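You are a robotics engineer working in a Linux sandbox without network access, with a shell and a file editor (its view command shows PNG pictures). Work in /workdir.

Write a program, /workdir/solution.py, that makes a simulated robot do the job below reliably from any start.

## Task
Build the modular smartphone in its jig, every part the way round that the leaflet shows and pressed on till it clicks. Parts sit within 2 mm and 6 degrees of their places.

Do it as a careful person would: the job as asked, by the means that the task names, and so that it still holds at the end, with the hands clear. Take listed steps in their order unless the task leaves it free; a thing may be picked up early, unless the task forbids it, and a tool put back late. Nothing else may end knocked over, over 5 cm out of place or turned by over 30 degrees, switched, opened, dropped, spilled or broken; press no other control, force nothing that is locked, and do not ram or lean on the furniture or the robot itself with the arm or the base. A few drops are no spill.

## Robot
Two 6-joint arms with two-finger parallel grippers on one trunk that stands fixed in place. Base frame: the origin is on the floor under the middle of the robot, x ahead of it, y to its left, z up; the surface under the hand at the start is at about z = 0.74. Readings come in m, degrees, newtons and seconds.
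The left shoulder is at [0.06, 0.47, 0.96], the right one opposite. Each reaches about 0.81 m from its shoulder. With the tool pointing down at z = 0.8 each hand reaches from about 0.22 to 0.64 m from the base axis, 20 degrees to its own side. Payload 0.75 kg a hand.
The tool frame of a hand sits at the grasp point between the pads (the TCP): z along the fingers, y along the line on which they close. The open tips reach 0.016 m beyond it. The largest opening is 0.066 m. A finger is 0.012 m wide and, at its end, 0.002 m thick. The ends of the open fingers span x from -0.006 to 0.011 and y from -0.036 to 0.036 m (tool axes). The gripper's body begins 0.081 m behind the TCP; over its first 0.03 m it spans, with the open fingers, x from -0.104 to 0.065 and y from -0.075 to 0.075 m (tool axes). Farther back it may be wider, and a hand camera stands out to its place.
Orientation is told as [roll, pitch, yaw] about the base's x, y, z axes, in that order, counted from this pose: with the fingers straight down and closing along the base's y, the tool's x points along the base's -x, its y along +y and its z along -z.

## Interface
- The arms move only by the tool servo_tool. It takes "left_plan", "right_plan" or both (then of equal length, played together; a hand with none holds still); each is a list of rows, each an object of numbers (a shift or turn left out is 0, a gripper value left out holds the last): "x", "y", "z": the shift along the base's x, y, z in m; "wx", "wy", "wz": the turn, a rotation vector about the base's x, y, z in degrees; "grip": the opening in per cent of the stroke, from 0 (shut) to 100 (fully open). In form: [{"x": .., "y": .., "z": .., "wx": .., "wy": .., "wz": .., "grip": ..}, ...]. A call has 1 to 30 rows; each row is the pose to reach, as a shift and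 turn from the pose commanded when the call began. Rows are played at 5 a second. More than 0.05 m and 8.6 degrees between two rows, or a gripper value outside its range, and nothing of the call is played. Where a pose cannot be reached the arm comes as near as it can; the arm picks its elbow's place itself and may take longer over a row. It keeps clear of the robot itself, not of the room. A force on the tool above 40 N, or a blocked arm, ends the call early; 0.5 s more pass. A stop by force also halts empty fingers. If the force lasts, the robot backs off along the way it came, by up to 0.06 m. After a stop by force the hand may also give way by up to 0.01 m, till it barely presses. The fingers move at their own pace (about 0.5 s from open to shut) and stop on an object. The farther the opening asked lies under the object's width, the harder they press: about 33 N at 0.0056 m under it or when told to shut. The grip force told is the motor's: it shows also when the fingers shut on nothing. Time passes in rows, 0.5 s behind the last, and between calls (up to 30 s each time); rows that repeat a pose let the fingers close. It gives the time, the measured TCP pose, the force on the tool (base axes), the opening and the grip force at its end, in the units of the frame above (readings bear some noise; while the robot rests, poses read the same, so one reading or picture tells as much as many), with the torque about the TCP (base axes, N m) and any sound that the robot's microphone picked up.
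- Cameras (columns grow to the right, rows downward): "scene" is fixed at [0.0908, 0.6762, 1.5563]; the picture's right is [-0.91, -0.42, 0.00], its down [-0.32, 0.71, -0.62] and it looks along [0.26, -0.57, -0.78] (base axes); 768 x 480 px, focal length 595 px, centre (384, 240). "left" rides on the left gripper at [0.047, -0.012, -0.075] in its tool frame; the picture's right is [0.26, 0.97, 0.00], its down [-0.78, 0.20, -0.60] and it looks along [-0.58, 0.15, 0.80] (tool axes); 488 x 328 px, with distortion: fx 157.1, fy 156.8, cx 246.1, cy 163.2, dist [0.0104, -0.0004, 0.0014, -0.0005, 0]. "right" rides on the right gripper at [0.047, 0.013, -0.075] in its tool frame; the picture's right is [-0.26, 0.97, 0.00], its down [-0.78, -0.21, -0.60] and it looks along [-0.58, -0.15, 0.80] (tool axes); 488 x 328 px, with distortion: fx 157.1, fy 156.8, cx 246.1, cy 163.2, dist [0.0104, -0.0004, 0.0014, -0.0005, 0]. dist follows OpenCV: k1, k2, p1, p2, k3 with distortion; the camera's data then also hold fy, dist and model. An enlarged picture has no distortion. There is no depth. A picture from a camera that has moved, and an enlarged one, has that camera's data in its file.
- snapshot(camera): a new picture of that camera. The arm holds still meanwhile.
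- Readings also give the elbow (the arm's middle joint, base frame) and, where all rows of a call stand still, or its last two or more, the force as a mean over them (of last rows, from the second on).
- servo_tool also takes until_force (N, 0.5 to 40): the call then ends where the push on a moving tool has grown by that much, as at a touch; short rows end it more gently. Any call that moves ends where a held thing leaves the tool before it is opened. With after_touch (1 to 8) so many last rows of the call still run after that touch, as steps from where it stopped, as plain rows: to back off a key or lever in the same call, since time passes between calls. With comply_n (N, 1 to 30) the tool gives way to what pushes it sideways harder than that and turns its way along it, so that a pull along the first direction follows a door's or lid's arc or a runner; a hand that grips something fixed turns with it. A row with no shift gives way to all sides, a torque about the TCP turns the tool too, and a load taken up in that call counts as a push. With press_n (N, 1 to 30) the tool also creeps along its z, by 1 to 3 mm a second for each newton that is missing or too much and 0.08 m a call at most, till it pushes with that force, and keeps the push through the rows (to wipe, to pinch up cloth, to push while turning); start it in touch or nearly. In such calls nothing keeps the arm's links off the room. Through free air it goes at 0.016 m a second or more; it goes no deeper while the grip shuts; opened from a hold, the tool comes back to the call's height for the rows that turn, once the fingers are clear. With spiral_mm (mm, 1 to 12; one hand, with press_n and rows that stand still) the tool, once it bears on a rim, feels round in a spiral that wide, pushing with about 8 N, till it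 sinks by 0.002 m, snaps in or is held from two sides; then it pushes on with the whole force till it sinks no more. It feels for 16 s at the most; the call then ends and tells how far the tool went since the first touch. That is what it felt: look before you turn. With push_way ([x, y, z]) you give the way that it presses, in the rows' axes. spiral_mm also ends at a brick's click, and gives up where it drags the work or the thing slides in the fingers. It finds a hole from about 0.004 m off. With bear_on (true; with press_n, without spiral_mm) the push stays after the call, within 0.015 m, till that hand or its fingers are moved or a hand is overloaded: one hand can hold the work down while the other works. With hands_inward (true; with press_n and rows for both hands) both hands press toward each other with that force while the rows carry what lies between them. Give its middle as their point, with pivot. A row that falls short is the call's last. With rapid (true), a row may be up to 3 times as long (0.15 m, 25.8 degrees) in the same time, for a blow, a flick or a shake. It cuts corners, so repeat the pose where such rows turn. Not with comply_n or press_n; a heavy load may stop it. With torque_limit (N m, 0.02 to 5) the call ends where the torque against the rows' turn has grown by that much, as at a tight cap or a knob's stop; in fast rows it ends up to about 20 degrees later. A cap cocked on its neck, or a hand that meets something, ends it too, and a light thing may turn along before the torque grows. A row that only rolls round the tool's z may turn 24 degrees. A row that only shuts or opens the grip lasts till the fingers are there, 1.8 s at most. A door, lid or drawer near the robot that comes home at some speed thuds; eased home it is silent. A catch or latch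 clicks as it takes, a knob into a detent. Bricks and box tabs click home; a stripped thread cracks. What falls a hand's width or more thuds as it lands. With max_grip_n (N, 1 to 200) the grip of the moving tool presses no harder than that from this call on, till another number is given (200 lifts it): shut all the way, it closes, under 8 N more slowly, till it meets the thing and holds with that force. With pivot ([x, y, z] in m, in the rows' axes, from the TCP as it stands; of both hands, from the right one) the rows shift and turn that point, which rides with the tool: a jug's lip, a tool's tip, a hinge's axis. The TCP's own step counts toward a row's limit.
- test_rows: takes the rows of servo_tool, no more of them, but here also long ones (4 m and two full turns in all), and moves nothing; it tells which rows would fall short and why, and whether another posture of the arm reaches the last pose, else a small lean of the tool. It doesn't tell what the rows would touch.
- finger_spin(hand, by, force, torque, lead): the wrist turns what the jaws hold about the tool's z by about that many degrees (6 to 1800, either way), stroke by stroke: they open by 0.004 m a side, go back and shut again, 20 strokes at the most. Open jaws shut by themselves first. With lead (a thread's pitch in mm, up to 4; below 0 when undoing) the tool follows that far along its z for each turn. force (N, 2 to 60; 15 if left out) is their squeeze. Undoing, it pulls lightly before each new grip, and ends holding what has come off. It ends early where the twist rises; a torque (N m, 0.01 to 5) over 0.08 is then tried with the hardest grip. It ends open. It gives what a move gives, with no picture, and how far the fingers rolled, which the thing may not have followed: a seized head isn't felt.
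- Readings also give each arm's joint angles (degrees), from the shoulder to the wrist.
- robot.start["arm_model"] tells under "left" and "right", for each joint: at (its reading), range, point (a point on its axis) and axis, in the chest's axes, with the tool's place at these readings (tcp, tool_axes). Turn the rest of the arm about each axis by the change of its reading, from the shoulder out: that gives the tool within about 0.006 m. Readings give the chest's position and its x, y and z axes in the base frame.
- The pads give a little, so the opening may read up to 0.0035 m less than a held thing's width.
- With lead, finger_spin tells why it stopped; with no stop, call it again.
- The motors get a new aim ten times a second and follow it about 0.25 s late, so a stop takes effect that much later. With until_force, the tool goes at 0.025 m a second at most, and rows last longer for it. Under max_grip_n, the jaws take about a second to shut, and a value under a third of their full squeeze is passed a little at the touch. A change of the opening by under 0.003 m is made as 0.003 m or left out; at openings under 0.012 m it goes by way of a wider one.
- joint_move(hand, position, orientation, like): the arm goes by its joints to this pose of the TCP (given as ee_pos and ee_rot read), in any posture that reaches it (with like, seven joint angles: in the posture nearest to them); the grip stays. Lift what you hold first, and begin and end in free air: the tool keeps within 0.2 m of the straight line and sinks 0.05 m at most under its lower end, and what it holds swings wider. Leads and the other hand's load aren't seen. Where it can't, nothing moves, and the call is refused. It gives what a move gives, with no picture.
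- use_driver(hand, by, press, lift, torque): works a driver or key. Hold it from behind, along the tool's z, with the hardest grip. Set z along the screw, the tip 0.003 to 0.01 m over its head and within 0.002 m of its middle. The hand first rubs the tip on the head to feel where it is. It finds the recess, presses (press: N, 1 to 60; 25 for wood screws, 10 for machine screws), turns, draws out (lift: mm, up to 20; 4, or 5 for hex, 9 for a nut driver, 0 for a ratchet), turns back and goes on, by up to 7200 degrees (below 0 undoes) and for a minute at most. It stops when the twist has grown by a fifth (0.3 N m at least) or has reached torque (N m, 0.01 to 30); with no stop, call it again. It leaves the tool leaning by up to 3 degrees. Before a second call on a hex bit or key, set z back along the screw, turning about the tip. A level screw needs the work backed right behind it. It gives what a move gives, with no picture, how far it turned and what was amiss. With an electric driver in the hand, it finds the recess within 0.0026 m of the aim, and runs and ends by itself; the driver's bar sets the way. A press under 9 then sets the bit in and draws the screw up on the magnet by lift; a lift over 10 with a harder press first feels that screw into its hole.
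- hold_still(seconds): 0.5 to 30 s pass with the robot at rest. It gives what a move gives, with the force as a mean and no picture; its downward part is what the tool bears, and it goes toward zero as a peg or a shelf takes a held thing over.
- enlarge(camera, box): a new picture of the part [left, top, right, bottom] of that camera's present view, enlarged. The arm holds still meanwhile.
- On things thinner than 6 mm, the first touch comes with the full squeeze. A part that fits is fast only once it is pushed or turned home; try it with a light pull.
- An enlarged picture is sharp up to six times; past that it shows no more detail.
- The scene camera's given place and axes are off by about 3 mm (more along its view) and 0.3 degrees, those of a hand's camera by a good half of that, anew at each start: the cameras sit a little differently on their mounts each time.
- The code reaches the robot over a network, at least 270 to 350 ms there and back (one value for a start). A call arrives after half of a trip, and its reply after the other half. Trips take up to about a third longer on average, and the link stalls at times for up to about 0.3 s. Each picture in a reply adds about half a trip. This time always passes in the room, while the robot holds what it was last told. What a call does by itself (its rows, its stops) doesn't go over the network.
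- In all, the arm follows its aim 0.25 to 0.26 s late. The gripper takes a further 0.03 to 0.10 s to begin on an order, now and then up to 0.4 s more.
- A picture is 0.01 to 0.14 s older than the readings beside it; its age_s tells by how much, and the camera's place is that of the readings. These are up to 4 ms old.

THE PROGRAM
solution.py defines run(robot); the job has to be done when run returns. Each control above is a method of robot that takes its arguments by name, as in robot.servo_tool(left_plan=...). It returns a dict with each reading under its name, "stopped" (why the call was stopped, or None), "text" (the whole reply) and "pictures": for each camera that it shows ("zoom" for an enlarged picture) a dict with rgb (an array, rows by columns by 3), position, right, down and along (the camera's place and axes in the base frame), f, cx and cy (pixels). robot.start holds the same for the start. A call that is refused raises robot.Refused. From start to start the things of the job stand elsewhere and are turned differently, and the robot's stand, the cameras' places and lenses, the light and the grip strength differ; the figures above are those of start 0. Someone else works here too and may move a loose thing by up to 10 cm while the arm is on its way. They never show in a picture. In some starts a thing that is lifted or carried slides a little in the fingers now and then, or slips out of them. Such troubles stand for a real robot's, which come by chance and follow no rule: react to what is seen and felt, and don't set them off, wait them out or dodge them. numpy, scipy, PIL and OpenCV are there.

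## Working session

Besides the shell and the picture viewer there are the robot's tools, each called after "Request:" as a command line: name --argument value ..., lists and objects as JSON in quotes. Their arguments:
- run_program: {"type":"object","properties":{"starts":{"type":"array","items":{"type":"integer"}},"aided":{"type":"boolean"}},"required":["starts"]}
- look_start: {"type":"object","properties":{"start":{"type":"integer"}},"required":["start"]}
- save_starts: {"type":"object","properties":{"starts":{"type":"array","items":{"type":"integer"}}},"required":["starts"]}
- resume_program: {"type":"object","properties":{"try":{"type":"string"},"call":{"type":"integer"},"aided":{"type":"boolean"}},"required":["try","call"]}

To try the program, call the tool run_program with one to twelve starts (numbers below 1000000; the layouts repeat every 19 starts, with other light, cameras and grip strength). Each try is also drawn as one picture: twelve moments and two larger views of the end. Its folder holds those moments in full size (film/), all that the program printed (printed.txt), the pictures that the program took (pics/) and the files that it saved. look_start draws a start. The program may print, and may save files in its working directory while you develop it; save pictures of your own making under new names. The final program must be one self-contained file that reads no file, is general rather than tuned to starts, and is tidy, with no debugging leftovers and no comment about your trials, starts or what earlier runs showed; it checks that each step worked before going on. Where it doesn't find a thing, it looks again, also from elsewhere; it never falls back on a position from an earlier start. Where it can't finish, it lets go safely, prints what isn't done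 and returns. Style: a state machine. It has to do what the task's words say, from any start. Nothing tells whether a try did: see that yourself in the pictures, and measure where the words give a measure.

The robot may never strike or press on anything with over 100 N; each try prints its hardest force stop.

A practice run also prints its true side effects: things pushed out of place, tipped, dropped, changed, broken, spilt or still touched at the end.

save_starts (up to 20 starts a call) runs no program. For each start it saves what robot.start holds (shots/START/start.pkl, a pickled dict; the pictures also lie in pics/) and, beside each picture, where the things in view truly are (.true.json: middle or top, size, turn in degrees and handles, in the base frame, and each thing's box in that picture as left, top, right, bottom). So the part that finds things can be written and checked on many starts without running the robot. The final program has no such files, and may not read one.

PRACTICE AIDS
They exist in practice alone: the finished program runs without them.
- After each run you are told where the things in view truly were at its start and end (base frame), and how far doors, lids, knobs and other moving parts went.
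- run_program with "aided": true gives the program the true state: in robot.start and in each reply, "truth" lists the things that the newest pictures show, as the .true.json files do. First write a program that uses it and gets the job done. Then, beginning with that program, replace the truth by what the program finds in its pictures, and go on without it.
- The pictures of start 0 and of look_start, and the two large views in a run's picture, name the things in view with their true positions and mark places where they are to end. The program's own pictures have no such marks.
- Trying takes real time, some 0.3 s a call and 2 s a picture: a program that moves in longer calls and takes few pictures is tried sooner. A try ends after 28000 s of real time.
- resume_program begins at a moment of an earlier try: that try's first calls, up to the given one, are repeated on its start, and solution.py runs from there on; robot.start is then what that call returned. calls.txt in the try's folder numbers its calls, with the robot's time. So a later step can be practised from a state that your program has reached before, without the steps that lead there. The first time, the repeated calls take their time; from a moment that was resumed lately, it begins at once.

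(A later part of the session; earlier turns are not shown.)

```bash
cd /workdir && cat dev/p2_vision.py
```

```text
# ------------------------------------------------------------------ vision

class Picture:
    """A picture without distortion, and the pose of the camera that took it."""

    def __init__(self, data):
        self.rgb = data["rgb"].astype(np.float32)
        self.size = np.array(self.rgb.shape[1::-1])
        self.f, self.centre = data["f"], np.array([data["cx"], data["cy"]]) - 0.5
        axes = Rotation.from_matrix(np.array([data["right"], data["down"], data["along"]]).T)
        self.pose = pose(1000 * np.array(data["position"]), axes.as_matrix())

    def moved(self, at):
        other = copy.copy(self)
        other.pose = at
        return other

    def project(self, points):
        """The pixels of points, and their depths."""
        local = apply(inverse(self.pose), points)
        return self.centre + self.f * local[..., :2] / np.maximum(local[..., 2:], 1.0), local[..., 2]

    def rays(self, pixels):
        return np.c_[(pixels - self.centre) / self.f, np.ones(len(pixels))] @ self.pose[:3, :3].T

    def shows(self, points, margin=3):
        pixels, depth = self.project(points)
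        return (depth > 15) & np.all((pixels > margin) & (pixels < self.size - 1 - margin), axis=-1)

    def colours(self, pixels):
        pixels = pixels.astype(np.float32)
        return cv2.remap(self.rgb, pixels[..., 0], pixels[..., 1], cv2.INTER_CUBIC, borderMode=cv2.BORDER_REPLICATE)


def enlarge(robot, camera, view, points):
    """An enlarged picture of the part of a camera's view that holds these points."""
    pixels = np.clip(view.project(points)[0], 0, view.size)
    low, high = pixels.min(0), pixels.max(0)
    size = view.size * np.clip(np.max((high - low) / view.size), 1 / 6, 0.99)
    corner = np.clip((low + high - size) / 2, 0.1, view.size - size - 0.1)
    reply = robot.enlarge(camera=camera, box=np.r_[corner, corner + size].tolist())
    return Picture(reply["pictures"]["zoom"]).moved(view.pose)


class Cast:
    """What the models say a camera sees at some pixels."""

    def __init__(self, picture, pixels, bodies):
        count = len(pixels)
        self.depth, self.body = np.full(count, np.inf), np.full(count, -1)
        self.colour = np.tile(np.array(BENCH, float), (count, 1))
        self.shiny, self.vague = np.zeros(count, bool), np.zeros(count, bool)
        rays, (us, vs) = picture.rays(pixels), pixels.T.copy()
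        for number, body in enumerate(bodies):
            to_camera = inverse(picture.pose) @ body.pose
            eye, local_rays = inverse(to_camera)[:3, 3], rays @ body.pose[:3, :3]
            for solid in body.solids:
                corners = apply(to_camera, solid.corners)
                if corners[:, 2].max() < 1:
                    continue
                outline = picture.centre + picture.f * corners[:, :2] / np.maximum(corners[:, 2:], 0.01)
                low, high = outline.min(0), outline.max(0)
                near = np.flatnonzero((us >= low[0]) & (us <= high[0]) & (vs >= low[1]) & (vs <= high[1]))
                if len(near):
                    self.meet(solid, number, body.pose[2, :3], eye, local_rays[near], near)

    def meet(self, solid, number, up, eye, rays, near):
        slope = solid.planes[:, :3] @ rays.T + 1e-12
        reach = -(solid.planes[:, :3] @ eye + solid.planes[:, 3])[:, None] / slope
        entries = np.where(slope < 0, reach, -np.inf)
        enter, leave = entries.max(0), np.where(slope > 0, reach, np.inf).min(0)
        hit = (enter < leave) & (enter > 0) & (enter < self.depth[near])
        light = 0.7 + 0.3 * np.maximum(solid.planes[:, :3] @ up, 0)
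        index = near[hit]
        self.depth[index], self.body[index] = enter[hit], number
        self.colour[index] = solid.colour * light[entries[:, hit].argmax(0), None]
        self.shiny[index], self.vague[index] = solid.shiny, solid.vague


class Edges:
    """Points on the visible edges of some bodies, with the change of colour across each."""

    def __init__(self, picture, bodies, others, spacing=4.0):
        starts, ends, owner = [], [], []
        for number, body in enumerate(bodies):
            for solid in body.solids:
                if not solid.vague:
                    corners = apply(body.pose, solid.corners)
                    starts.append(corners[solid.edges[:, 0]])
                    ends.append(corners[solid.edges[:, 1]])
                    owner.append(np.full(len(solid.edges), number))
        starts, ends, owner = np.vstack(starts), np.vstack(ends), np.concatenate(owner)
        depth = np.maximum(picture.project((starts + ends) / 2)[1], 80)
        lengths = np.linalg.norm(ends - starts, axis=1) * picture.f / depth / spacing
        counts = (lengths + np.arange(len(lengths)) * 0.618 % 1).astype(int)
        edge = np.repeat(np.arange(len(counts)), counts)
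        share = (np.arange(len(edge)) - (np.cumsum(counts) - counts)[edge] + 0.5) / counts[edge]
        points = starts[edge] + share[:, None] * (ends - starts)[edge]
        inside = picture.shows(points)
        edge, share, points = edge[inside], share[inside], points[inside]
        pixels, depth = picture.project(points)
        along = unit(picture.project(points + 0.1 * unit((ends - starts)[edge]))[0] - pixels)
        normals = along[:, ::-1] * (1, -1)
        seen = Cast(picture, np.vstack([pixels + step * normals for step in (0, -1.2, 1.2)]), bodies + others)
        colour, body = seen.colour.reshape(3, -1, 3), seen.body.reshape(3, -1)
        contrast = colour[2] - colour[1]
        keep = ((seen.depth[:len(points)] > depth - 0.08) & ~seen.vague.reshape(3, -1).any(0)
                & (np.linalg.norm(contrast, axis=1) > 0.36 * (colour[1:].mean((0, 2)) + 40))
                & np.any(body[1:] == owner[edge], axis=0))
        shiny = seen.shiny.reshape(3, -1)[1:]
        self.either_way = (shiny.any(0) & (np.where(shiny[..., None], 999, colour[1:]).min((0, 2)) > 65))[keep]
        self.points, self.normals, self.contrast = points[keep], normals[keep], unit(contrast[keep])
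        self.owner, self.edge, self.share = owner[edge][keep], edge[keep], share[keep]
        self.blur = np.maximum(0.25 * picture.f / depth[keep], 1.0)

    def find(self, picture, points, reach):
        """How far along its normal the picture shows each point's edge, and how clearly (0 to 1)."""
        steps = np.arange(-np.ceil(reach) - 2, np.ceil(reach) + 2.1)
        lines = picture.project(points)[0][:, None] + steps[:, None] * self.normals[:, None]
        along = self.normals[:, None, ::-1] * (1, -1)
        profile = sum(picture.colours(lines + k * along) for k in (-1, 0, 1)) / 3
        change = (profile[:, 2:] - profile[:, :-2]) / (profile.mean((1, 2), keepdims=True) + 40)
        total = np.linalg.norm(change, axis=2)
        wanted = np.einsum("nsc,nc->ns", change, self.contrast)
        score = np.where(self.either_way[:, None], 0.7 * total, wanted - 0.4 * np.sqrt(np.maximum(total ** 2 - wanted ** 2, 0)))
        before, middle, after = score[:, :-2], score[:, 1:-1], score[:, 2:]
        clear = np.where((middle > before) & (middle >= after), np.clip((middle - 0.04) / 0.16, 0, 1), 0)
        best = np.argmax(clear * np.sqrt(np.abs(middle)) * np.exp(-(steps[2:-2] / reach) ** 2), axis=1)
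        rows = np.arange(len(best))
        a, b, c = before[rows, best], middle[rows, best], after[rows, best]
        return steps[2:-2][best] + np.clip((c - a) / (2 * (2 * b - a - c) + 1e-9), -0.5, 0.5), clear[rows, best]

    def slopes(self, picture, points, frame):
        """The motion of each point along its normal, in pixels, per mm and degree that frame moves."""
        local = apply(inverse(picture.pose), points)
        gradient = np.c_[self.normals, -np.sum(self.normals * local[:, :2], axis=1) / local[:, 2]] * picture.f / local[:, 2:]
        gradient = gradient @ picture.pose[:3, :3].T @ frame[:3, :3]
        return np.c_[gradient, np.radians(np.cross(apply(inverse(frame), points), gradient))]


class Fit:
    """Moves bodies as one till their edges lie on those of a picture.

    The others stay and only hide things. doubt is how far the bodies may be off along and about the
    axes of frame, after the motion start. The outcome is the motion in the base frame, and the share
    of the edges that were found, in all (score) and for each body (found).
    """

    def __init__(self, picture, bodies, others, frame, doubt, reaches, start=np.eye(4)):
        self.motion, self.score, self.found = start, 0.0, {}
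        frame, prior, step = from_vector(to_vector(start @ frame)), np.diag(1 / np.square(doubt)), np.zeros(6)
        for reach in reaches:
            drawn = self.motion
            edges = Edges(picture, [body.moved(drawn @ body.pose) for body in bodies], others)
            if len(edges.points) < 15:
                return
            for _ in range(3):
                points = apply(self.motion @ inverse(drawn), edges.points)
                offsets, clarity = edges.find(picture, points, reach)
                slopes = edges.slopes(picture, points, frame @ from_vector(step))
                change, trust = np.zeros(6), min(1.0, 50 / len(offsets))
                for width in (reach, 0.6 * reach, 0.4 * reach, 0.3 * reach):
                    weights = trust * clarity / (1 + ((offsets - slopes @ change) / width) ** 2) ** 2
                    information = slopes.T @ (weights[:, None] * slopes) + prior
                    change = np.linalg.solve(information, slopes.T @ (weights * offsets) - prior @ step)
                step = step + change
                self.motion = frame @ from_vector(step) @ inverse(frame) @ start
        good = clarity * (np.abs(offsets - slopes @ change) < edges.blur)
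        self.score = good.mean()
        self.found = {body.name: good[edges.owner == k].mean() for k, body in enumerate(bodies) if np.sum(edges.owner == k) >= 15}


def outlines(image, valid):
    """The colour gradients of a top view, levelled so that weak and strong edges count alike."""
    smooth = cv2.GaussianBlur(np.log(np.maximum(image, 0).astype(np.float32) + 30), (0, 0), 1.0)
    gradient = np.dstack([cv2.Sobel(smooth, cv2.CV_32F, *way, scale=0.125) for way in ((1, 0), (0, 1))])
    gradient /= np.sqrt(np.sum(gradient ** 2, axis=2, keepdims=True) + 0.06 ** 2)
    return gradient * cv2.erode(valid.astype(np.uint8), np.ones((5, 5)))[..., None]


def search(picture, bodies, hiding, middle, span, yaws, grain, count=1):
    """Slides and turns bodies about middle, over a top view of the picture with grain mm to the
    pixel. Returns the motions to the best few places."""
    corners = np.vstack([body.corners() for body in bodies])
    half = int(np.linalg.norm(corners[:, :2] - middle[:2], axis=1).max() / grain) + 5
    slide = int(span / grain)

    def grid(cells):
        xs, ys = np.meshgrid(*[np.arange(-cells, cells + 1) * grain] * 2)
        return middle + np.dstack([xs, ys, 0 * xs])

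    ground = grid(half + slide)
    pixels, valid = picture.project(ground)[0], picture.shows(ground, 1)
    if hiding:
        valid[valid] = Cast(picture, pixels[valid], hiding).body < 0
    fine = grain * picture.f / picture.project(middle)[1]
    soft = copy.copy(picture)
    soft.rgb = cv2.GaussianBlur(picture.rgb, (0, 0), max(0.3, 0.35 * fine))
    view = outlines(soft.colours(pixels), valid)
    patch = picture.project(grid(half))[0].reshape(-1, 2)
    shape, matches, model, drawn_at = (2 * half + 1,) * 2, [], None, None
    for yaw in yaws:
        turn = pose(middle) @ flat(0, 0, 0, yaw) @ pose(-middle)
        if model is None or abs(yaw - drawn_at) > 20:
            drawn = Cast(picture, patch, [body.moved(turn @ body.pose) for body in bodies])
            model, drawn_at = drawn.colour.reshape(*shape, 3).astype(np.float32), yaw
        turned = cv2.warpAffine(model, cv2.getRotationMatrix2D((half, half), drawn_at - yaw, 1), shape, borderValue=BENCH)
        template = outlines(turned, np.ones(shape, bool))
        match = sum(cv2.matchTemplate(view[..., k:k + 3], template[..., k:k + 3], cv2.TM_CCORR) for k in (0, 3))
        matches.append(match / np.sum(template ** 2))
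    best, which, hits = np.max(matches, axis=0), np.argmax(matches, axis=0), []
    for _ in range(count):
        u, v = cv2.minMaxLoc(best)[3]
        hits.append(pose(middle) @ flat((u - slide) * grain, (v - slide) * grain, 0, yaws[which[v, u]]) @ pose(-middle))
        cv2.circle(best, (u, v), max(3, half // 2), -1, -1)
    return hits


def match(picture, bodies, others, frame, doubt, span, turn):
    """Fits bodies near where they are thought to be. A fit that reaches farther, or starts from where a
    search within span mm and turn degrees finds them, is taken only if it is clearly better."""
    best, wide = (Fit(picture, bodies, others, frame, doubt, reaches) for reaches in ((4, 3, 2), (16, 8, 4, 2)))
    if wide.score > best.score + 0.04:
        best = wide
    if best.score < 0.7:
        middle = bodies[0].pose[:3, 3]
        grain = max(np.hypot(*SIZES[bodies[0].name][:2]) / 120, picture.project(middle)[1] / picture.f, 0.3)
        start, = search(picture, bodies, [], middle, span, np.arange(-turn, turn + 1, 4), grain)
        found = Fit(picture, bodies, others, frame, doubt, (12, 6, 3, 2), start)
        if found.score > best.score + 0.08:
            best = found
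    return best
```

```bash
cd /workdir && cat dev/p3_arm.py dev/p4_plan.py
```

```text
# -------------------------------------------------------------------- arms

UPPER_ARM, FOREARM, HAND = 305.9, 300.0, 199.7
STROKE = 66.0
SHOULDER = np.eye(6)[1]
# For each joint, in degrees: how far its aim has to lead before it overcomes its friction,
# and how far it strays from move to move.
STICKING = np.array([0.22, 0.25, 0.4, 0.03, 0.03, 0.3])
STRAYING = np.array([0.12, 0.12, 0.2, 0.13, 0.22, 0.15])
STIFFNESS = np.radians([43, 265, 227, 78, 37, 10])  # N m to the degree
WEIGHTS = np.array([9.1, 4.7, 2.3])  # N at the elbow, the wrist and the tool that make the arm sag


class Trouble(Exception):
    """A step didn't work."""


class Arm:
    """One arm with its hand and camera.

    tip is the true pose of the middle between the fingertips' ends. It is reckoned from the readings,
    the joints' offsets that were learnt from pictures, and what the last picture left over.
    """

    def __init__(self, robot, side):
        self.robot, self.side = robot, side
        start = robot.start
        self.shoulder = 1000 * (start["chest position"] + np.array(start["arm_model"][side]["point"][1]) @ start["chest axes"])
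        self.offsets, self.shift, self.turn = np.zeros(6), np.eye(4), np.eye(4)
        self.displacement, self.doubt = np.zeros(3), np.diag([1.5, 1.5, 1.5, 3, 3, 3, 5, 5, 5]) ** 2
        self.held, self.clicks, self.oriented = None, 0, False
        self.relax()
        self.tip_in_tool = pose((TIP_X, 0, TIP_Z))
        self.read(start)
        self.first_view = Picture(start["pictures"][side])
        self.mount = inverse(self.forward(self.joints)) @ self.first_view.pose

    def forward(self, joints):
        """The tool's pose for these angles: waist, shoulder, elbow, roll, pitch and twist."""
        upper = about("ZY", joints[:2])
        fore = upper @ about("y", joints[2])
        hand = fore @ about("ZYZ", joints[3:])
        return pose(self.shoulder + UPPER_ARM * upper[:, 2] + FOREARM * fore[:, 2] + HAND * hand[:, 2], hand)

    def backward(self, tool):
        """The angles for a pose of the tool, or for each of a list of poses."""
        x, y, z = (tool[..., :3, 3] - HAND * tool[..., :3, 2] - self.shoulder).T
        elbow = np.arccos(np.clip((x * x + y * y + z * z - UPPER_ARM ** 2 - FOREARM ** 2) / (2 * UPPER_ARM * FOREARM), -1, 1))
        lift = np.arctan2(np.hypot(x, y), z) - np.arctan2(FOREARM * np.sin(elbow), UPPER_ARM + FOREARM * np.cos(elbow))
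        waist = np.arctan2(y, x)
        xs, ys, zs = (about("zy", -np.degrees([waist, lift + elbow]).T) @ tool[..., :3, :3]).T
        return np.degrees([waist, lift, elbow, np.arctan2(zs[1], zs[0]), np.arccos(zs[2]), np.arctan2(ys[2], -xs[2])]).T

    def true_tool(self, joints):
        return self.shift @ self.forward(joints + self.offsets) @ self.turn

    def joints_for(self, tip):
        return self.backward(inverse(self.shift) @ tip @ inverse(self.turn @ self.tip_in_tool)) - self.offsets

    @property
    def tip(self):
        return self.tip_at(self.joints)

    @property
    def view(self):
        return self.first_view.moved(self.true_tool(self.joints) @ self.mount)

    def bodies(self):
        """The fingers, and what they hold."""
        tool = self.true_tool(self.joints)
        return fingers(tool, self.opening) + ([self.held.moved(self.tip @ self.held.pose)] if self.held else [])

    def photo(self, points):
        return enlarge(self.robot, self.side, self.view, points)

    def learn(self, tool, doubt):
        """Takes in where a picture shows the tool to be, with that doubt along and about the base's axes."""
        def miss(errors):
            return difference(pose(errors[6:]) @ self.forward(self.joints + errors[:6]), tool)
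        errors = before = np.r_[self.offsets, self.displacement]
        for _ in range(3):
            slopes = np.transpose([miss(errors + step) - miss(errors - step) for step in 0.5 * np.eye(9)])
            gain = self.doubt @ slopes.T @ np.linalg.inv(slopes @ self.doubt @ slopes.T + np.diag(doubt) ** 2)
            errors = before - gain @ (miss(errors) + slopes @ (before - errors))
        self.doubt = self.doubt - gain @ slopes @ self.doubt + 0.001 * np.eye(9)
        self.offsets, self.displacement, self.oriented = errors[:6], errors[6:], True
        model = self.forward(self.joints + self.offsets)
        self.shift, self.turn = pose((tool - model)[:3, 3]), pose(turn=model[:3, :3].T @ tool[:3, :3])

    def calibrate(self):
        """Finds the open fingertips in the camera's picture."""
        tool = self.true_tool(self.joints)
        picture = self.photo(apply(tool, [(x, y, TIP_Z) for x in (-12, 12) for y in (-42, 42)]))
        fit = Fit(picture, self.bodies(), [], self.tip, (3, 3, 3, 0.05, 0.05, 0.05), (20, 12, 6, 3, 2))
        if fit.score > 0.6:
            self.mount = inverse(fit.motion @ tool) @ picture.pose
        return fit.score > 0.6

    def tip_at(self, joints):
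        return self.true_tool(joints) @ self.tip_in_tool

    def miss(self, tip):
        return difference(self.tip, tip)

    def levers(self, joints):
        """How the fingertips move along and about the base's axes for a degree of each joint."""
        return np.transpose([difference(self.tip_at(joints + step), self.tip_at(joints - step)) for step in 0.5 * np.eye(6)])

    def leaning(self, force):
        """How far the joints' aims have to lead for the fingertips to push down with this force."""
        return -np.degrees(force * self.levers(self.joints)[2]) / 1000 / STIFFNESS

    def command_for(self, joints):
        """The pose to be commanded for the sagging arm to rest at these angles."""
        def energy(angles):
            tool = self.forward(angles)
            return WEIGHTS @ (UPPER_ARM * np.cos(np.radians(angles[1])), tool[2, 3] - HAND * tool[2, 2], tool[2, 3]) / 1000
        torques = np.degrees([energy(joints + step) - energy(joints - step) for step in 0.5 * np.eye(6)])
        return self.forward(joints + torques / STIFFNESS)

    def sticking(self, joints):
        """The shoulder sticks the more, the farther the arm reaches out."""
        return self.friction + SHOULDER * np.linalg.norm((self.forward(joints)[:3, 3] - self.shoulder)[:2]) / 1000

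    def read(self, reply):
        side = self.side
        turn = about("xyz", reply[side + "_ee_rot"]) @ np.diag([-1.0, 1.0, -1.0])
        self.joints = self.backward(pose(1000 * np.array(reply[side + "_ee_pos"]), turn))
        self.force = np.array(reply.get(side + "_mean force", reply[side + "_wrist_force"]))
        self.opening = 1000 * reply[side + "_grip_width"]
        heard = "".join(line for line in reply["text"].splitlines() if line.startswith("heard"))
        self.clicks += heard.count("snap") + heard.count("click")

    def play(self, aims, opening=None):
        """Leads the joints' aim through these angles, a row for each, or more where the step is long."""
        played = [self.joints + self.lead]
        for joints in aims:
            step = np.linalg.norm(difference(self.forward(joints), self.forward(played[-1])).reshape(2, 3), axis=1)
            played += list(np.linspace(played[-1], joints, 2 + int(np.max(step / (40, 7))))[1:])
        grip = {} if opening is None else {"grip": float(np.clip(100 * opening / STROKE, 0, 100))}
        for first in range(0, len(played) - 1, 30):
            start, *tools = [self.command_for(joints) for joints in played[first:first + 31]]
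            steps = [(difference(tool, start) / (1000, 1000, 1000, 1, 1, 1)).round(6).tolist() for tool in tools]
            rows = [dict(zip(("x", "y", "z", "wx", "wy", "wz"), step), **grip) for step in steps]
            reply = self.robot.servo_tool(**{self.side + "_plan": rows})
            self.read(reply)
            if reply["stopped"]:
                self.relax()
                raise Trouble(reply["stopped"])
        self.lead = played[-1] - self.joints

    def relax(self):
        """Forgets what was learnt about the joints' aims and friction."""
        self.lead, self.friction = np.zeros(6), STICKING.copy()
        self.unsure = np.array([np.diag([1.0, 0.4 * band]) ** 2 for band in STICKING])

    def follow(self, path, ways, opening=None):
        """Moves through these angles in free air. Each joint is led by its friction in the way that it
        goes, and is left at rest in the end. Where the joints stop tells about their aims and friction."""
        travelled = np.abs(path[-1] - self.joints).max()
        aims = [joints + way * self.sticking(joints) for joints, way in zip([self.joints, *path], [ways[0], *ways])]
        self.play(aims + aims[-1:] * 2 + [path[-1]], opening)
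        self.unsure += np.diag([0.03 + min(0.03 * travelled, 0.7), 0.01]) ** 2
        slopes = np.c_[np.ones(6), ways[-1]]
        spread = np.einsum("jab,jb->ja", self.unsure, slopes)
        noise = STRAYING ** 2 + ((1 - np.abs(ways[-1])) * 2 * self.friction) ** 2
        gain = spread / (np.sum(spread * slopes, axis=1) + noise)[:, None]
        self.unsure -= gain[:, :, None] * spread[:, None, :]
        self.friction = np.clip(self.friction + gain[:, 1] * self.lead, 0, 3 * STICKING)
        self.lead = self.lead * (1 - gain[:, 0])

    def lowest(self, tip):
        """The height of the fingertips at that pose, or of the lowest corner of what they hold."""
        return apply(tip, self.held.corners() if self.held else np.zeros((1, 3)))[:, 2].min()

    def line(self, start, end):
        """Joint angles close together between these two. The wrist keeps over a straight line,
        and rises where the turning hand would dip."""
        first, last = self.forward(start), self.forward(end)
        heights = [self.lowest(self.tip_at(joints)) for joints in (start, end)]
        path = [start]
        for share in np.linspace(0, 1, 31)[1:]:
            blend = first + share * (last - first)
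            tool = pose(blend[:3, 3] - HAND * blend[:3, 2] + HAND * unit(blend[:3, 2]), np.c_[blend[:3, :2], unit(blend[:3, 2])])
            joints = np.r_[self.backward(tool)[:5], start[5] + share * (end[5] - start[5])]
            dip = np.interp(share, (0, 1), heights) - self.lowest(self.tip_at(joints))
            path.append(self.backward(raised(self.forward(joints), max(dip, 0))))

    def travel(self, *tips, opening=None):
        """Goes through these poses on straight lines."""
        path, ways = [self.joints], []
        for tip in tips:
            line = self.line(path[-1], self.joints_for(tip))
            tools = [self.forward(joints) for joints in line]
            steps = np.array([difference(a, b) for a, b in zip(tools, tools[1:])]).reshape(-1, 2, 3)
            rows = np.r_[0, np.cumsum((np.linalg.norm(steps, axis=2) / (20, 6)).max(1))]
            marks = np.linspace(0, rows[-1], int(rows[-1]) + 2)
            leg = np.transpose([np.interp(marks, rows, angles) for angles in line.T])
            path += list(leg[1:])
            ways += list(np.clip(np.diff(leg, axis=0) / 0.08, -1, 1))
        self.follow(path[1:], ways, opening)

    def nearest(self, tip, slack):
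        """The joint angles for a short move. Waist, elbow and twist stick, so they stay where they
        are nearly right, and the wrist makes up for it."""
        joints = self.joints_for(tip)
        free = np.abs(joints - self.joints) >= slack * np.array([0.25, 0, 0.6, 0, 0, 0.5])
        joints = np.where(free, joints, self.joints)
        weights = np.array([1, 1, 1, 0.05, 0.05, 0.3])
        wanted = weights * difference(tip, self.tip_at(joints))
        joints[free] += np.linalg.lstsq(weights[:, None] * self.levers(joints)[:, free], wanted, rcond=None)[0]
        return joints

    def step(self, tip, slack=1.0):
        """A short, slow move."""
        joints = self.nearest(tip, slack)
        rows = 1 + int(np.linalg.norm(self.miss(tip)[:3]) / 2.5)
        self.follow(np.linspace(self.joints, joints, rows + 1)[1:], [np.clip((joints - self.joints) / 0.08, -1, 1)] * rows)

    def settle(self, tip, tolerance, slack=1.0):
        """Short moves till the fingertips are within tolerance of that pose: sideways, upright and in degrees."""
        for attempt in range(20):
            if np.all(np.abs(self.miss(tip)) <= np.array(tolerance)[[0, 0, 1, 2, 2, 2]] * (1 + attempt / 15)):
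                return
            self.step(tip, slack)
            if self.force[2] > 8:
                break
        self.relax()
        raise Trouble("the hand doesn't come to its place")

    def land(self, tip, slack, force=3.0):
        """Sinks from a little above till the fingertips, or what they hold, bear at about that pose, and eases off."""
        joints = self.nearest(tip, slack)
        lead = np.maximum(np.clip((joints - self.joints) / 0.08, -1, 1), 2 * SHOULDER - 1) * self.sticking(joints)
        poised = np.where(SHOULDER, self.joints, joints)
        lean = self.leaning(force)
        rest = SHOULDER * lead
        self.play([poised + lead - rest] * 2 + list(np.linspace(poised, joints + lean, 6) + rest) + [joints + lean + rest, joints, joints])

    def press(self, forces):
        """Pushes down with one force after the other till something clicks, and eases off."""
        joints, clicks, lean = self.joints, self.clicks, self.leaning(1.0)
        poised = joints + SHOULDER * self.sticking(joints)
        for low, high in zip([0, *forces], forces):
            self.play([poised + force * lean for force in [*np.linspace(low, high, 4), high, high]])
            if self.clicks > clicks or self.force[2] > 31:
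                break
        self.play([poised + share * high * lean for share in (0.6, 0.3, 0)] + [self.joints] * 2)

    def grip(self, opening):
        self.play([self.joints + self.lead] * 3, opening)


# ---------------------------------------------------------------- planning

TABLE = 740.0
CARRY = 790.0  # the height at which the fingertips, or what they hold, cross the bench

# The leaflet's order, with each part's seat in the frame.
SEATS = {name: (*POCKETS[name], 0) for name in ("battery", "logic board", "silver camera", "gold camera", "earpiece", "red camera")}
SEATS["chip shield"] = (-45, -17, 3)
SEATS.update({name: (*POCKETS[name], 0) for name in ("vibration module", "headphone module", "socket board", "card reader", "speaker")})
SEATS.update({"flex strip": (9.5, 3.8, 3), "back shell": (0, 0, 0), "lens bezel": (-52, 22, SIZES["back shell"][2])})

# Where the fingertips take hold of a part, and along which directions they may close.
HOLDS = {name: ((0, 0, 1.0 if SIZES[name][2] < 4 else 1.6), (0, 90, 180, 270)) for name in SEATS}
HOLDS.update({"battery": ((0, 0, 2.2), (0, 90, 180, 270)), "socket board": ((0, 0, 1.0), (0, 180)),
              "flex strip": ((0, 0, 2.6), (0, 180)), "back shell": ((6, 0, 16), range(0, 360, 30))})
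# Where a part is pressed.
PRESS_POINTS = {name: [(0, 0, SHAPES[name][-1].corners[:, 2].max())] for name in SEATS}
PRESS_POINTS.update({"flex strip": [(-50.5, 0, 2.8), (50.5, 0, 2.8)], "back shell": [(6, 0, 21)]})

TILTS = np.arange(-40, 41, 4)
RELAY_COST = 2.5
HAND_POINTS = np.array([(x, side * y, z) for x, y, z in ((-106, 25, -97), (-37, 75, -97), (33, 75, -97), (63, 35, -85)) for side in (-1, 1)], float)
ROBOT = Body("robot", np.eye(4), [block(0, 0, 360, 1300, 800, 840, BLACK, vague=True),
                                  *[disc(60, y, 160, 840, 1000, BLACK, vague=True) for y in (-470, 470)]])


def leaning_tip(point, turn, tilt, shift):
    """A pose of the fingertips, tilted about the line on which they close, with their lower corner
    at the height of point, and their middle moved by up to shift so that this corner is near point."""
    slant = np.radians(tilt)
    return pose(point, about("z", turn) @ FINGERS_DOWN) @ pose((np.clip(tilt / 6, -shift, shift), 0, -TIP_WIDTH / 2 * abs(np.sin(slant))), about("y", tilt))


class Grips:
    """The ways to hold a part: the poses of the fingertips in the part's axes, and the widths that they close on."""

    def __init__(self, name):
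        point, turns = HOLDS[name]
        ways = list(itertools.product(turns, TILTS))
        self.poses = np.array([leaning_tip(point, turn, tilt, 2.5) for turn, tilt in ways])
        self.widths = np.array([34 if name == "back shell" else SIZES[name][int(turn % 180 == 0)] for turn, _ in ways])

    def crowding(self, at, spare, obstacles):
        """The cost of each way for how near the fingers come to other things, opened by spare mm."""
        outline = np.array([(x * (5 + 0.25 * up), side * (out + 0.45 * up), -up, 1)
                            for x in (-1, 0, 1) for side in (-1, 1) for out, up in ((0.1, 0), (2, 0), (2, 2), (2, 5), (2, 12))])
        points = outline + (self.widths + spare)[:, None, None] / 2 * np.sign(outline) * (0, 1, 0, 0)
        points = (points @ (at @ self.poses).transpose(0, 2, 1))[..., :3]
        near = [body for body in obstacles if distance(at[:3, 3], [body]) < 70]
        return 0.4 * np.maximum(1 - distance(points, near).min(1), 0) ** 2 + np.maximum(self.widths + 9 - STROKE, 0)


def strain(arm, tips, jig):
    """How awkward each of these poses of the fingertips is for an arm; infinite where it is out of reach.
    The hand keeps away from the robot, and from the leaflet, which leans back beyond the work."""
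    _, _, elbow, roll, pitch, twist = arm.joints_for(tips).T
    raised_elbow = arm.joints_for(raised(tips, 40))[:, 2]
    tilt = np.degrees(np.arccos(np.clip(-tips[:, 2, 2], -1, 1)))
    slant = np.degrees(np.arccos(-tips[:, 2, :3] @ unit(arm.tip_in_tool[:3, 3] - arm.mount[:3, 3])))
    hand = HAND_POINTS @ tips[:, :3, :3].transpose(0, 2, 1) + tips[:, None, :3, 3]
    leaflet = np.maximum(jig[0, 3] + 95, tips[:, :1, 3] + 45) + 0.5 * (hand[..., 2] - TABLE) - hand[..., 0]
    room = np.minimum(distance(hand, [ROBOT]), leaflet).min(1)
    cost = (tilt / 18) ** 2 + (slant / 70) ** 2 + np.maximum(34 - elbow, 0) / 12 + (twist / 400) ** 2 + (np.maximum(15 - room, 0) / 10) ** 2
    return np.where((elbow > 22) & (raised_elbow > 18) & (pitch > 12) & (np.abs(roll) < 100) & (np.abs(twist) < 165), cost, np.inf)


def easiest(arms, tips, jig):
    """The arm and the pose that are least awkward."""
    costs = np.array([strain(arm, tips, jig) for arm in arms])
    if not np.isfinite(costs.min()):
        raise Trouble("out of reach")
    arm, way = np.unravel_index(costs.argmin(), costs.shape)
    return arms[arm], tips[way]


def viewpoints(arms, point, height, turns=(0,)):
    """Poses of the fingertips that point at a place from that far, upright or leaning toward a shoulder."""
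    tips = []
    for arm, turn, tilt in itertools.product(arms, turns, range(0, 51, 5)):
        lean = Rotation.from_rotvec(tilt * unit(np.cross(UP, arm.shoulder - point)), degrees=True).as_matrix()
        tips.append(pose(point, lean @ about("z", turn) @ FINGERS_DOWN) @ pose((0, 0, -height)))
    return np.array(tips)


def resting_places(part, others, arms):
    """Level poses for a part with free room around, on a board, on its pad, or on the table between
    the other things. Those that are nearest to both shoulders are taken, and those nearest to the part."""
    boards = [body for body in others if body.name in BOARDS]
    outline = ConvexHull(np.vstack([body.corners() for body in [part, *others]])[:, :2])
    grid = np.array(list(itertools.product(*map(np.arange, outline.min_bound, outline.max_bound, (10, 10)))))
    grid = grid[(grid @ outline.equations[:, :2].T + outline.equations[:, 2]).max(1) < -10]
    length, width, _ = SIZES[part.name]
    outer = np.array([(x * length, y * width, 0) for x in np.linspace(-0.5, 0.5, 9) for y in (-0.5, 0, 0.5)])
    feet = outer * (1.2 if length > 90 else 0.7) + (3, 0, 0) * np.sign(outer) - UP
    places = []
    for level in (TABLE, TABLE + BOARD_TOP, TABLE + POST_TOP):
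        higher = [Body(body.name, body.pose, [solid]) for body in others for solid in body.solids[:None if body in boards else 2]
                  if apply(body.pose, solid.corners)[:, 2].max() > level + 1]
        spots = np.c_[grid, np.full(len(grid), level)]
        spots = spots[(distance(spots, higher) > min(length, width) / 2 + 11) & ((level == TABLE) | (distance(spots - UP, boards) < 0))]
        orders = [np.argsort(np.max([np.linalg.norm(spots - end, axis=1) for end in ends], axis=0))[:80]
                  for ends in ([arm.shoulder for arm in arms], [part.pose[:3, 3]])]
        for yaw, order in itertools.product(yaw_of(boards[-1].pose) + np.arange(0, 360, 30), orders):
            turn, at = about("z", yaw), spots[order, None]
            free = distance(at + outer @ turn.T, higher).min(1) > 11
            free &= (level == TABLE) | (distance(at + feet @ turn.T, boards).max(1) < 0)
            places += [pose(spot, turn) for spot in at[free, 0][:18:6]]
    return places


class Route:
    """How a part gets from where it lies toward its seat: the arm, the grip, and where it is set down.
    If no one grip suits both places, the part is first set down in between and taken anew."""

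    def __init__(self, part, seat, others, arms, jig, may_rest):
        grips = Grips(part.name)
        parts = [body for body in others if body.name in SEATS]

        def costs(at):
            return np.array([strain(arm, at @ grips.poses, jig) for arm in arms])

        taking = costs(part.pose) + grips.crowding(part.pose, 8, others)
        seating = costs(seat) + grips.crowding(seat, 4, parts)
        self.goal, total = seat, taking + seating
        self.cost = total.min()
        if may_rest and self.cost > taking.min() + seating.min() + RELAY_COST:
            for place in resting_places(part, others, arms):
                resting = costs(place)
                cost = (taking + resting).min() + (resting + seating).min() + RELAY_COST
                if cost < self.cost:
                    self.goal, self.cost, total = place, cost, taking + resting
        if not np.isfinite(self.cost):
            raise Trouble("out of reach")
        arm, way = np.unravel_index(total.argmin(), total.shape)
        self.arm, self.grip, self.width, self.last = arms[arm], grips.poses[way], grips.widths[way], self.goal is seat
```

```bash
cd /workdir && cat dev/dbg.py dev/build.py tmp/pl.py tmp/fv.py tmp/tt.py; ls runs
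```

```text
"""development harness: logs calls, fits and states"""
import sys; sys.path.insert(0,'/workdir/dev')
import numpy as np, pickle, os, time, cv2, traceback, functools
np.set_printoptions(precision=2,suppress=True,linewidth=200)
class Logged:
    def __init__(s,robot): s._r=robot; s.start=robot.start; s.Refused=robot.Refused; s.log=[]; s.n=0; s.last=robot.start; s.truth=None
    def __getattr__(s,name):
        f=getattr(s._r,name)
        def call(**k):
            s.n+=1; r=f(**k)
            s.log.append((s.n,name,k,{a:b for a,b in r.items() if a not in('pictures',)}))
            if 'time' in r: s.last=r
            if r.get('truth'): s.truth=r['truth']
            extra=[l for l in r['text'].split('\n') if l.startswith(('heard','stopped','Stopped'))]
            if extra or r.get('stopped'): say('   !!',s.n,r.get('stopped'),extra)
            return r
        return call
import io
STATES={}
class P(pickle.Pickler):
    def persistent_id(s,o):
        if isinstance(o,Logged): return ('robot',0)
        if isinstance(o,np.ndarray) and o.ndim==3 and o.size>1e5: return ('rgb',0)
        if isinstance(o,list):
            import sol
            for k,v in sol.SHAPES.items():
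                if v is o: return ('shape',k)
def dumps(o):
    f=io.BytesIO(); P(f).dump(o); return f.getvalue()
def loads(b,robot):
    import sol
    class U(pickle.Unpickler):
        def persistent_load(s,k): return robot if k[0]=='robot' else sol.SHAPES[k[1]] if k[0]=='shape' else None
    return U(io.BytesIO(b)).load()
def resume(robot,run,n,name):
    import glob
    A=loads(pickle.load(open(sorted(glob.glob(f'/workdir/runs/{run}*/states.pkl'))[0],'rb'))[n,name],robot); robot.n=n
    A.survey=getattr(A,name); return A
FITS=[]; PICS=[]; LOG=sys.stdout
def say(*a): print(*a,file=LOG,flush=True)
def patch(sol,robot):
    init=sol.Fit.__init__
    def new(self,picture,bodies,others,frame,doubt,reaches,start=np.eye(4)):
        init(self,picture,bodies,others,frame,doubt,reaches,start)
        if not PICS or PICS[-1][0] is not picture.rgb:
            if PICS: PICS[-1][0]=None
            PICS.append([picture.rgb,cv2.imencode('.png',picture.rgb.astype(np.uint8))[1]])
        lite=lambda B:[(x.name,x.pose,x.solids is sol.FINGERS[1]) for x in B]
        FITS.append(dict(n=robot.n,pic=len(PICS)-1,cam=(picture.f,picture.centre,picture.pose),bodies=lite(bodies),others=lite(others),frame=frame,doubt=doubt,reaches=reaches,start=start,motion=self.motion,score=self.score,found=self.found))
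        say('      fit#%d @%d'%(len(FITS)-1,robot.n),bodies[0].name,'%.2f'%self.score,sol.to_vector(sol.inverse(frame)@self.motion@frame))
    sol.Fit.__init__=new
    def wrap(cls,name,after):
        f=getattr(cls,name)
        @functools.wraps(f)
        def g(self,*a,**k):
            n=robot.n
            try: return f(self,*a,**k)
            finally: after(self,name,robot.n-n,*a)
        setattr(cls,name,g)
    def moved(arm,name,calls,*a):
        tips=[x for x in a if isinstance(x,np.ndarray) and x.shape==(4,4)]
        say('    %s %s @%d (%d)'%(arm.side[0].upper(),name,robot.n,calls),arm.miss(tips[-1]) if tips else arm.tip[:3,3],'Fz %.1f open %.1f'%(arm.force[2],arm.opening))
    for n in('travel','settle','land','press','grip'): wrap(sol.Arm,n,moved)
    def state(name):
        f=getattr(sol.Assembly,name)
        @functools.wraps(f)
        def g(self):
            say('== %s %s @%d t=%.0f'%(name,self.to_do[:1],robot.n,robot.last['time']))
            self.__dict__.pop('survey',None)
            if name in('plan','set_down','press','find','recover'): STATES[robot.n,name]=dumps(self)
            try: r=f(self)
            except sol.Trouble as t: say('   TROUBLE',t); raise
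            if name=='plan': say('   route',self.arm.side,'tilt %.0f'%(180-sol.tilt_of(self.route.grip)),'width',self.route.width,'cost %.1f'%self.route.cost,'seat' if self.route.last else self.route.goal[:3,3],'from',self.part.pose[:3,3],'yaw %.0f tilt %.0f'%(sol.yaw_of(self.part.pose),sol.tilt_of(self.part.pose)))
            if name=='inspect': say('   in seat',sol.to_vector(sol.inverse(self.seat)@self.part.pose))
            return r
        setattr(sol.Assembly,name,g)
    for n,f in list(vars(sol.Assembly).items()):
        if callable(f) and f.__code__.co_argcount==1 and not n.startswith('_') and n not in('run',): state(n)
def harness(robot,sol,body):
    global LOG
    LOG=open('log.txt','w')
    r=Logged(robot); patch(sol,r)
    try: body(r)
    finally:
        LOG.flush(); pickle.dump(STATES,open('states.pkl','wb'))
        pickle.dump((robot.start,r.log),open('log.pkl','wb')); pickle.dump((FITS,[p[1] for p in PICS]),open('fits.pkl','wb'))
import re,os,sys
D='/workdir/dev/'
def params(): return {m[1]:float(m[2]) for m in re.finditer(r'<(\w+)=(-?[\d.]+)>',open(D+'p1_models.tpl').read())}
def models(P=None,exact=False):
    P=P or params()
    return re.sub(r'<([a-z]\w+)(=-?[\d.]+)?>',lambda m:repr(float(P[m[1]])) if exact else '%g'%P[m[1]],open(D+'p1_models.tpl').read())
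def setp(**kw):
    s=open(D+'p1_models.tpl').read()
    for k,v in kw.items():
        s,n=re.subn(r'<%s=-?[\d.]+>'%k,'<%s=%g>'%(k,v),s); assert n==1,k
    open(D+'p1_models.tpl','w').write(s)
def build():
    s=open(D+'p0_head.py').read()+models()
    for f in('p2_vision.py','p3_arm.py','p4_plan.py','p5_task.py'):
        if os.path.exists(D+f): s+=open(D+f).read()
    open(D+'sol.py','w').write(s.rstrip()+'\n'); return s
if __name__=='__main__': build()
import sys; sys.path.insert(0,'dev')
from v import *
LL=pickle.load(open('tmp/layouts.pkl','rb'))
class R: start=pickle.load(open('shots/0/start.pkl','rb'))
arms=[Arm(R,'left'),Arm(R,'right')]
a=arms[0]; assert np.allclose(a.backward(a.forward(a.joints)),a.joints) and np.allclose(a.backward(np.array([a.forward(a.joints)]*2))[1],a.joints)
def tilt(T): return np.degrees(np.arccos(-T[2,2]))
print('   '+' '.join(n[:8].ljust(8) for n in SEATS))
for s in map(int,sys.argv[1:]) if sys.argv[1:] else LL:
    W={n:Body(n,p) for n,p in LL[s].items()}; jig=W['jig'].pose; row=[]; t=time.time()
    for n in SEATS:
        seat=jig@pose(SEATS[n]); txt=''
        for k in range(2):
            try: r=Route(W[n],seat,[b for m,b in W.items() if m!=n],arms,jig,k==0)
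            except Trouble: txt+='XX'; break
            txt+='%s%d'%(r.arm.side[0].upper(),tilt(r.grip)+.5)+('x' if abs(r.grip[0,1])>.7 else 'y')
            if k==0: c=r.cost
            W[n].pose=r.goal
            if r.last: break
            txt+='(%d,%d,%d)'%tuple(r.goal[:3,3]-(0,0,740))
        W[n].pose=seat; row.append((txt+('!%d'%c if c>8 else '')).ljust(4))
    print('%2d'%s,' '.join(row),'%.0fs'%(time.time()-t),flush=True)
# usage: fv.py run cols zoom fitnumbers...   (run = glob prefix, e.g. 021 or 021_start3); 'r' suffix = raw picture
import sys; sys.path.insert(0,'/workdir/dev')
from v import *
def fits(run): return pickle.load(open(sorted(glob.glob(f'/workdir/runs/{run}*/fits.pkl'))[0],'rb'))
def bodies(l): return [ROBOT if n=="robot" else Body(n,T,FINGERS[1 if f else -1] if n=="finger" else None) for n,T,f in l]
def view(FF,i):
    F=FF[0][i]; p=Picture.__new__(Picture); p.rgb=cv2.imdecode(FF[1][F['pic']],1).astype(np.float32); p.size=np.array(p.rgb.shape[1::-1]); p.f,p.centre,p.pose=F['cam']
    return F,p,bodies(F['bodies']),bodies(F['others'])
if __name__=='__main__':
    FF=fits(sys.argv[1]); ims=[]
    for i in sys.argv[4:]:
        F,p,b,o=view(FF,int(i.rstrip('r'))); z=float(sys.argv[3])*488/p.size[0]
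        im=overlay(p,[x.moved(F['motion']@x.pose) for x in b],o,z=z) if i[-1]!='r' else cv2.resize((255*(p.rgb/255)**.7).astype(np.uint8),None,fx=z,fy=z,interpolation=cv2.INTER_CUBIC)
        cv2.putText(im,'%s @%d %.2f'%(i,F['n'],F['score']),(4,16),0,.55,(255,0,255),2); ims.append(im)
    tile(ims,int(sys.argv[2]))
# tt.py run [name...]: changes of the truth over the calls, in the seat's axes
import sys; sys.path.insert(0,'dev')
from v import *
d=sorted(glob.glob(f'runs/{sys.argv[1]}*'))[0]; st,log=pickle.load(open(d+'/log.pkl','rb'))
J=pickle.load(open('tmp/layouts.pkl','rb'))[int(d.split('start')[-1])%19]['jig']; last={}
for n,name,k,r in log:
    for t in r.get('truth') or []:
        if t['name'] not in TN or TN[t['name']]=='jig': continue
        m=TN[t['name']]
        if sys.argv[2:] and not any(a in m for a in sys.argv[2:]): continue
        v=np.r_[apply(inverse(J@pose(SEATS[m])),1e3*np.array(t['centre']))[:2],1e3*np.array(t['foot_top_z'])-757,wrap(t['yaw']+90)]
        if m not in last or np.abs(v-last[m]).max()>.05: print(n,m,v,{a:b for a,b in t.items() if a not in('name','centre','foot_top_z','yaw','box','size','handles')} if m not in last else '')
        last[m]=v
002_start1
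003_start16
004_start16
005_start14
006_start3
007_start3
008_start27
008_start3
009_start27
009_start3
010_start3
011_start3
012_start3
013_start3
014_start3
015_start3
016_start3
017_start3
018_start3
019_start3
020_start1
020_start10
020_start18
020_start3
021_start13
021_start17
021_start3
021_start6
022_start3
023_start3
024_start3
```

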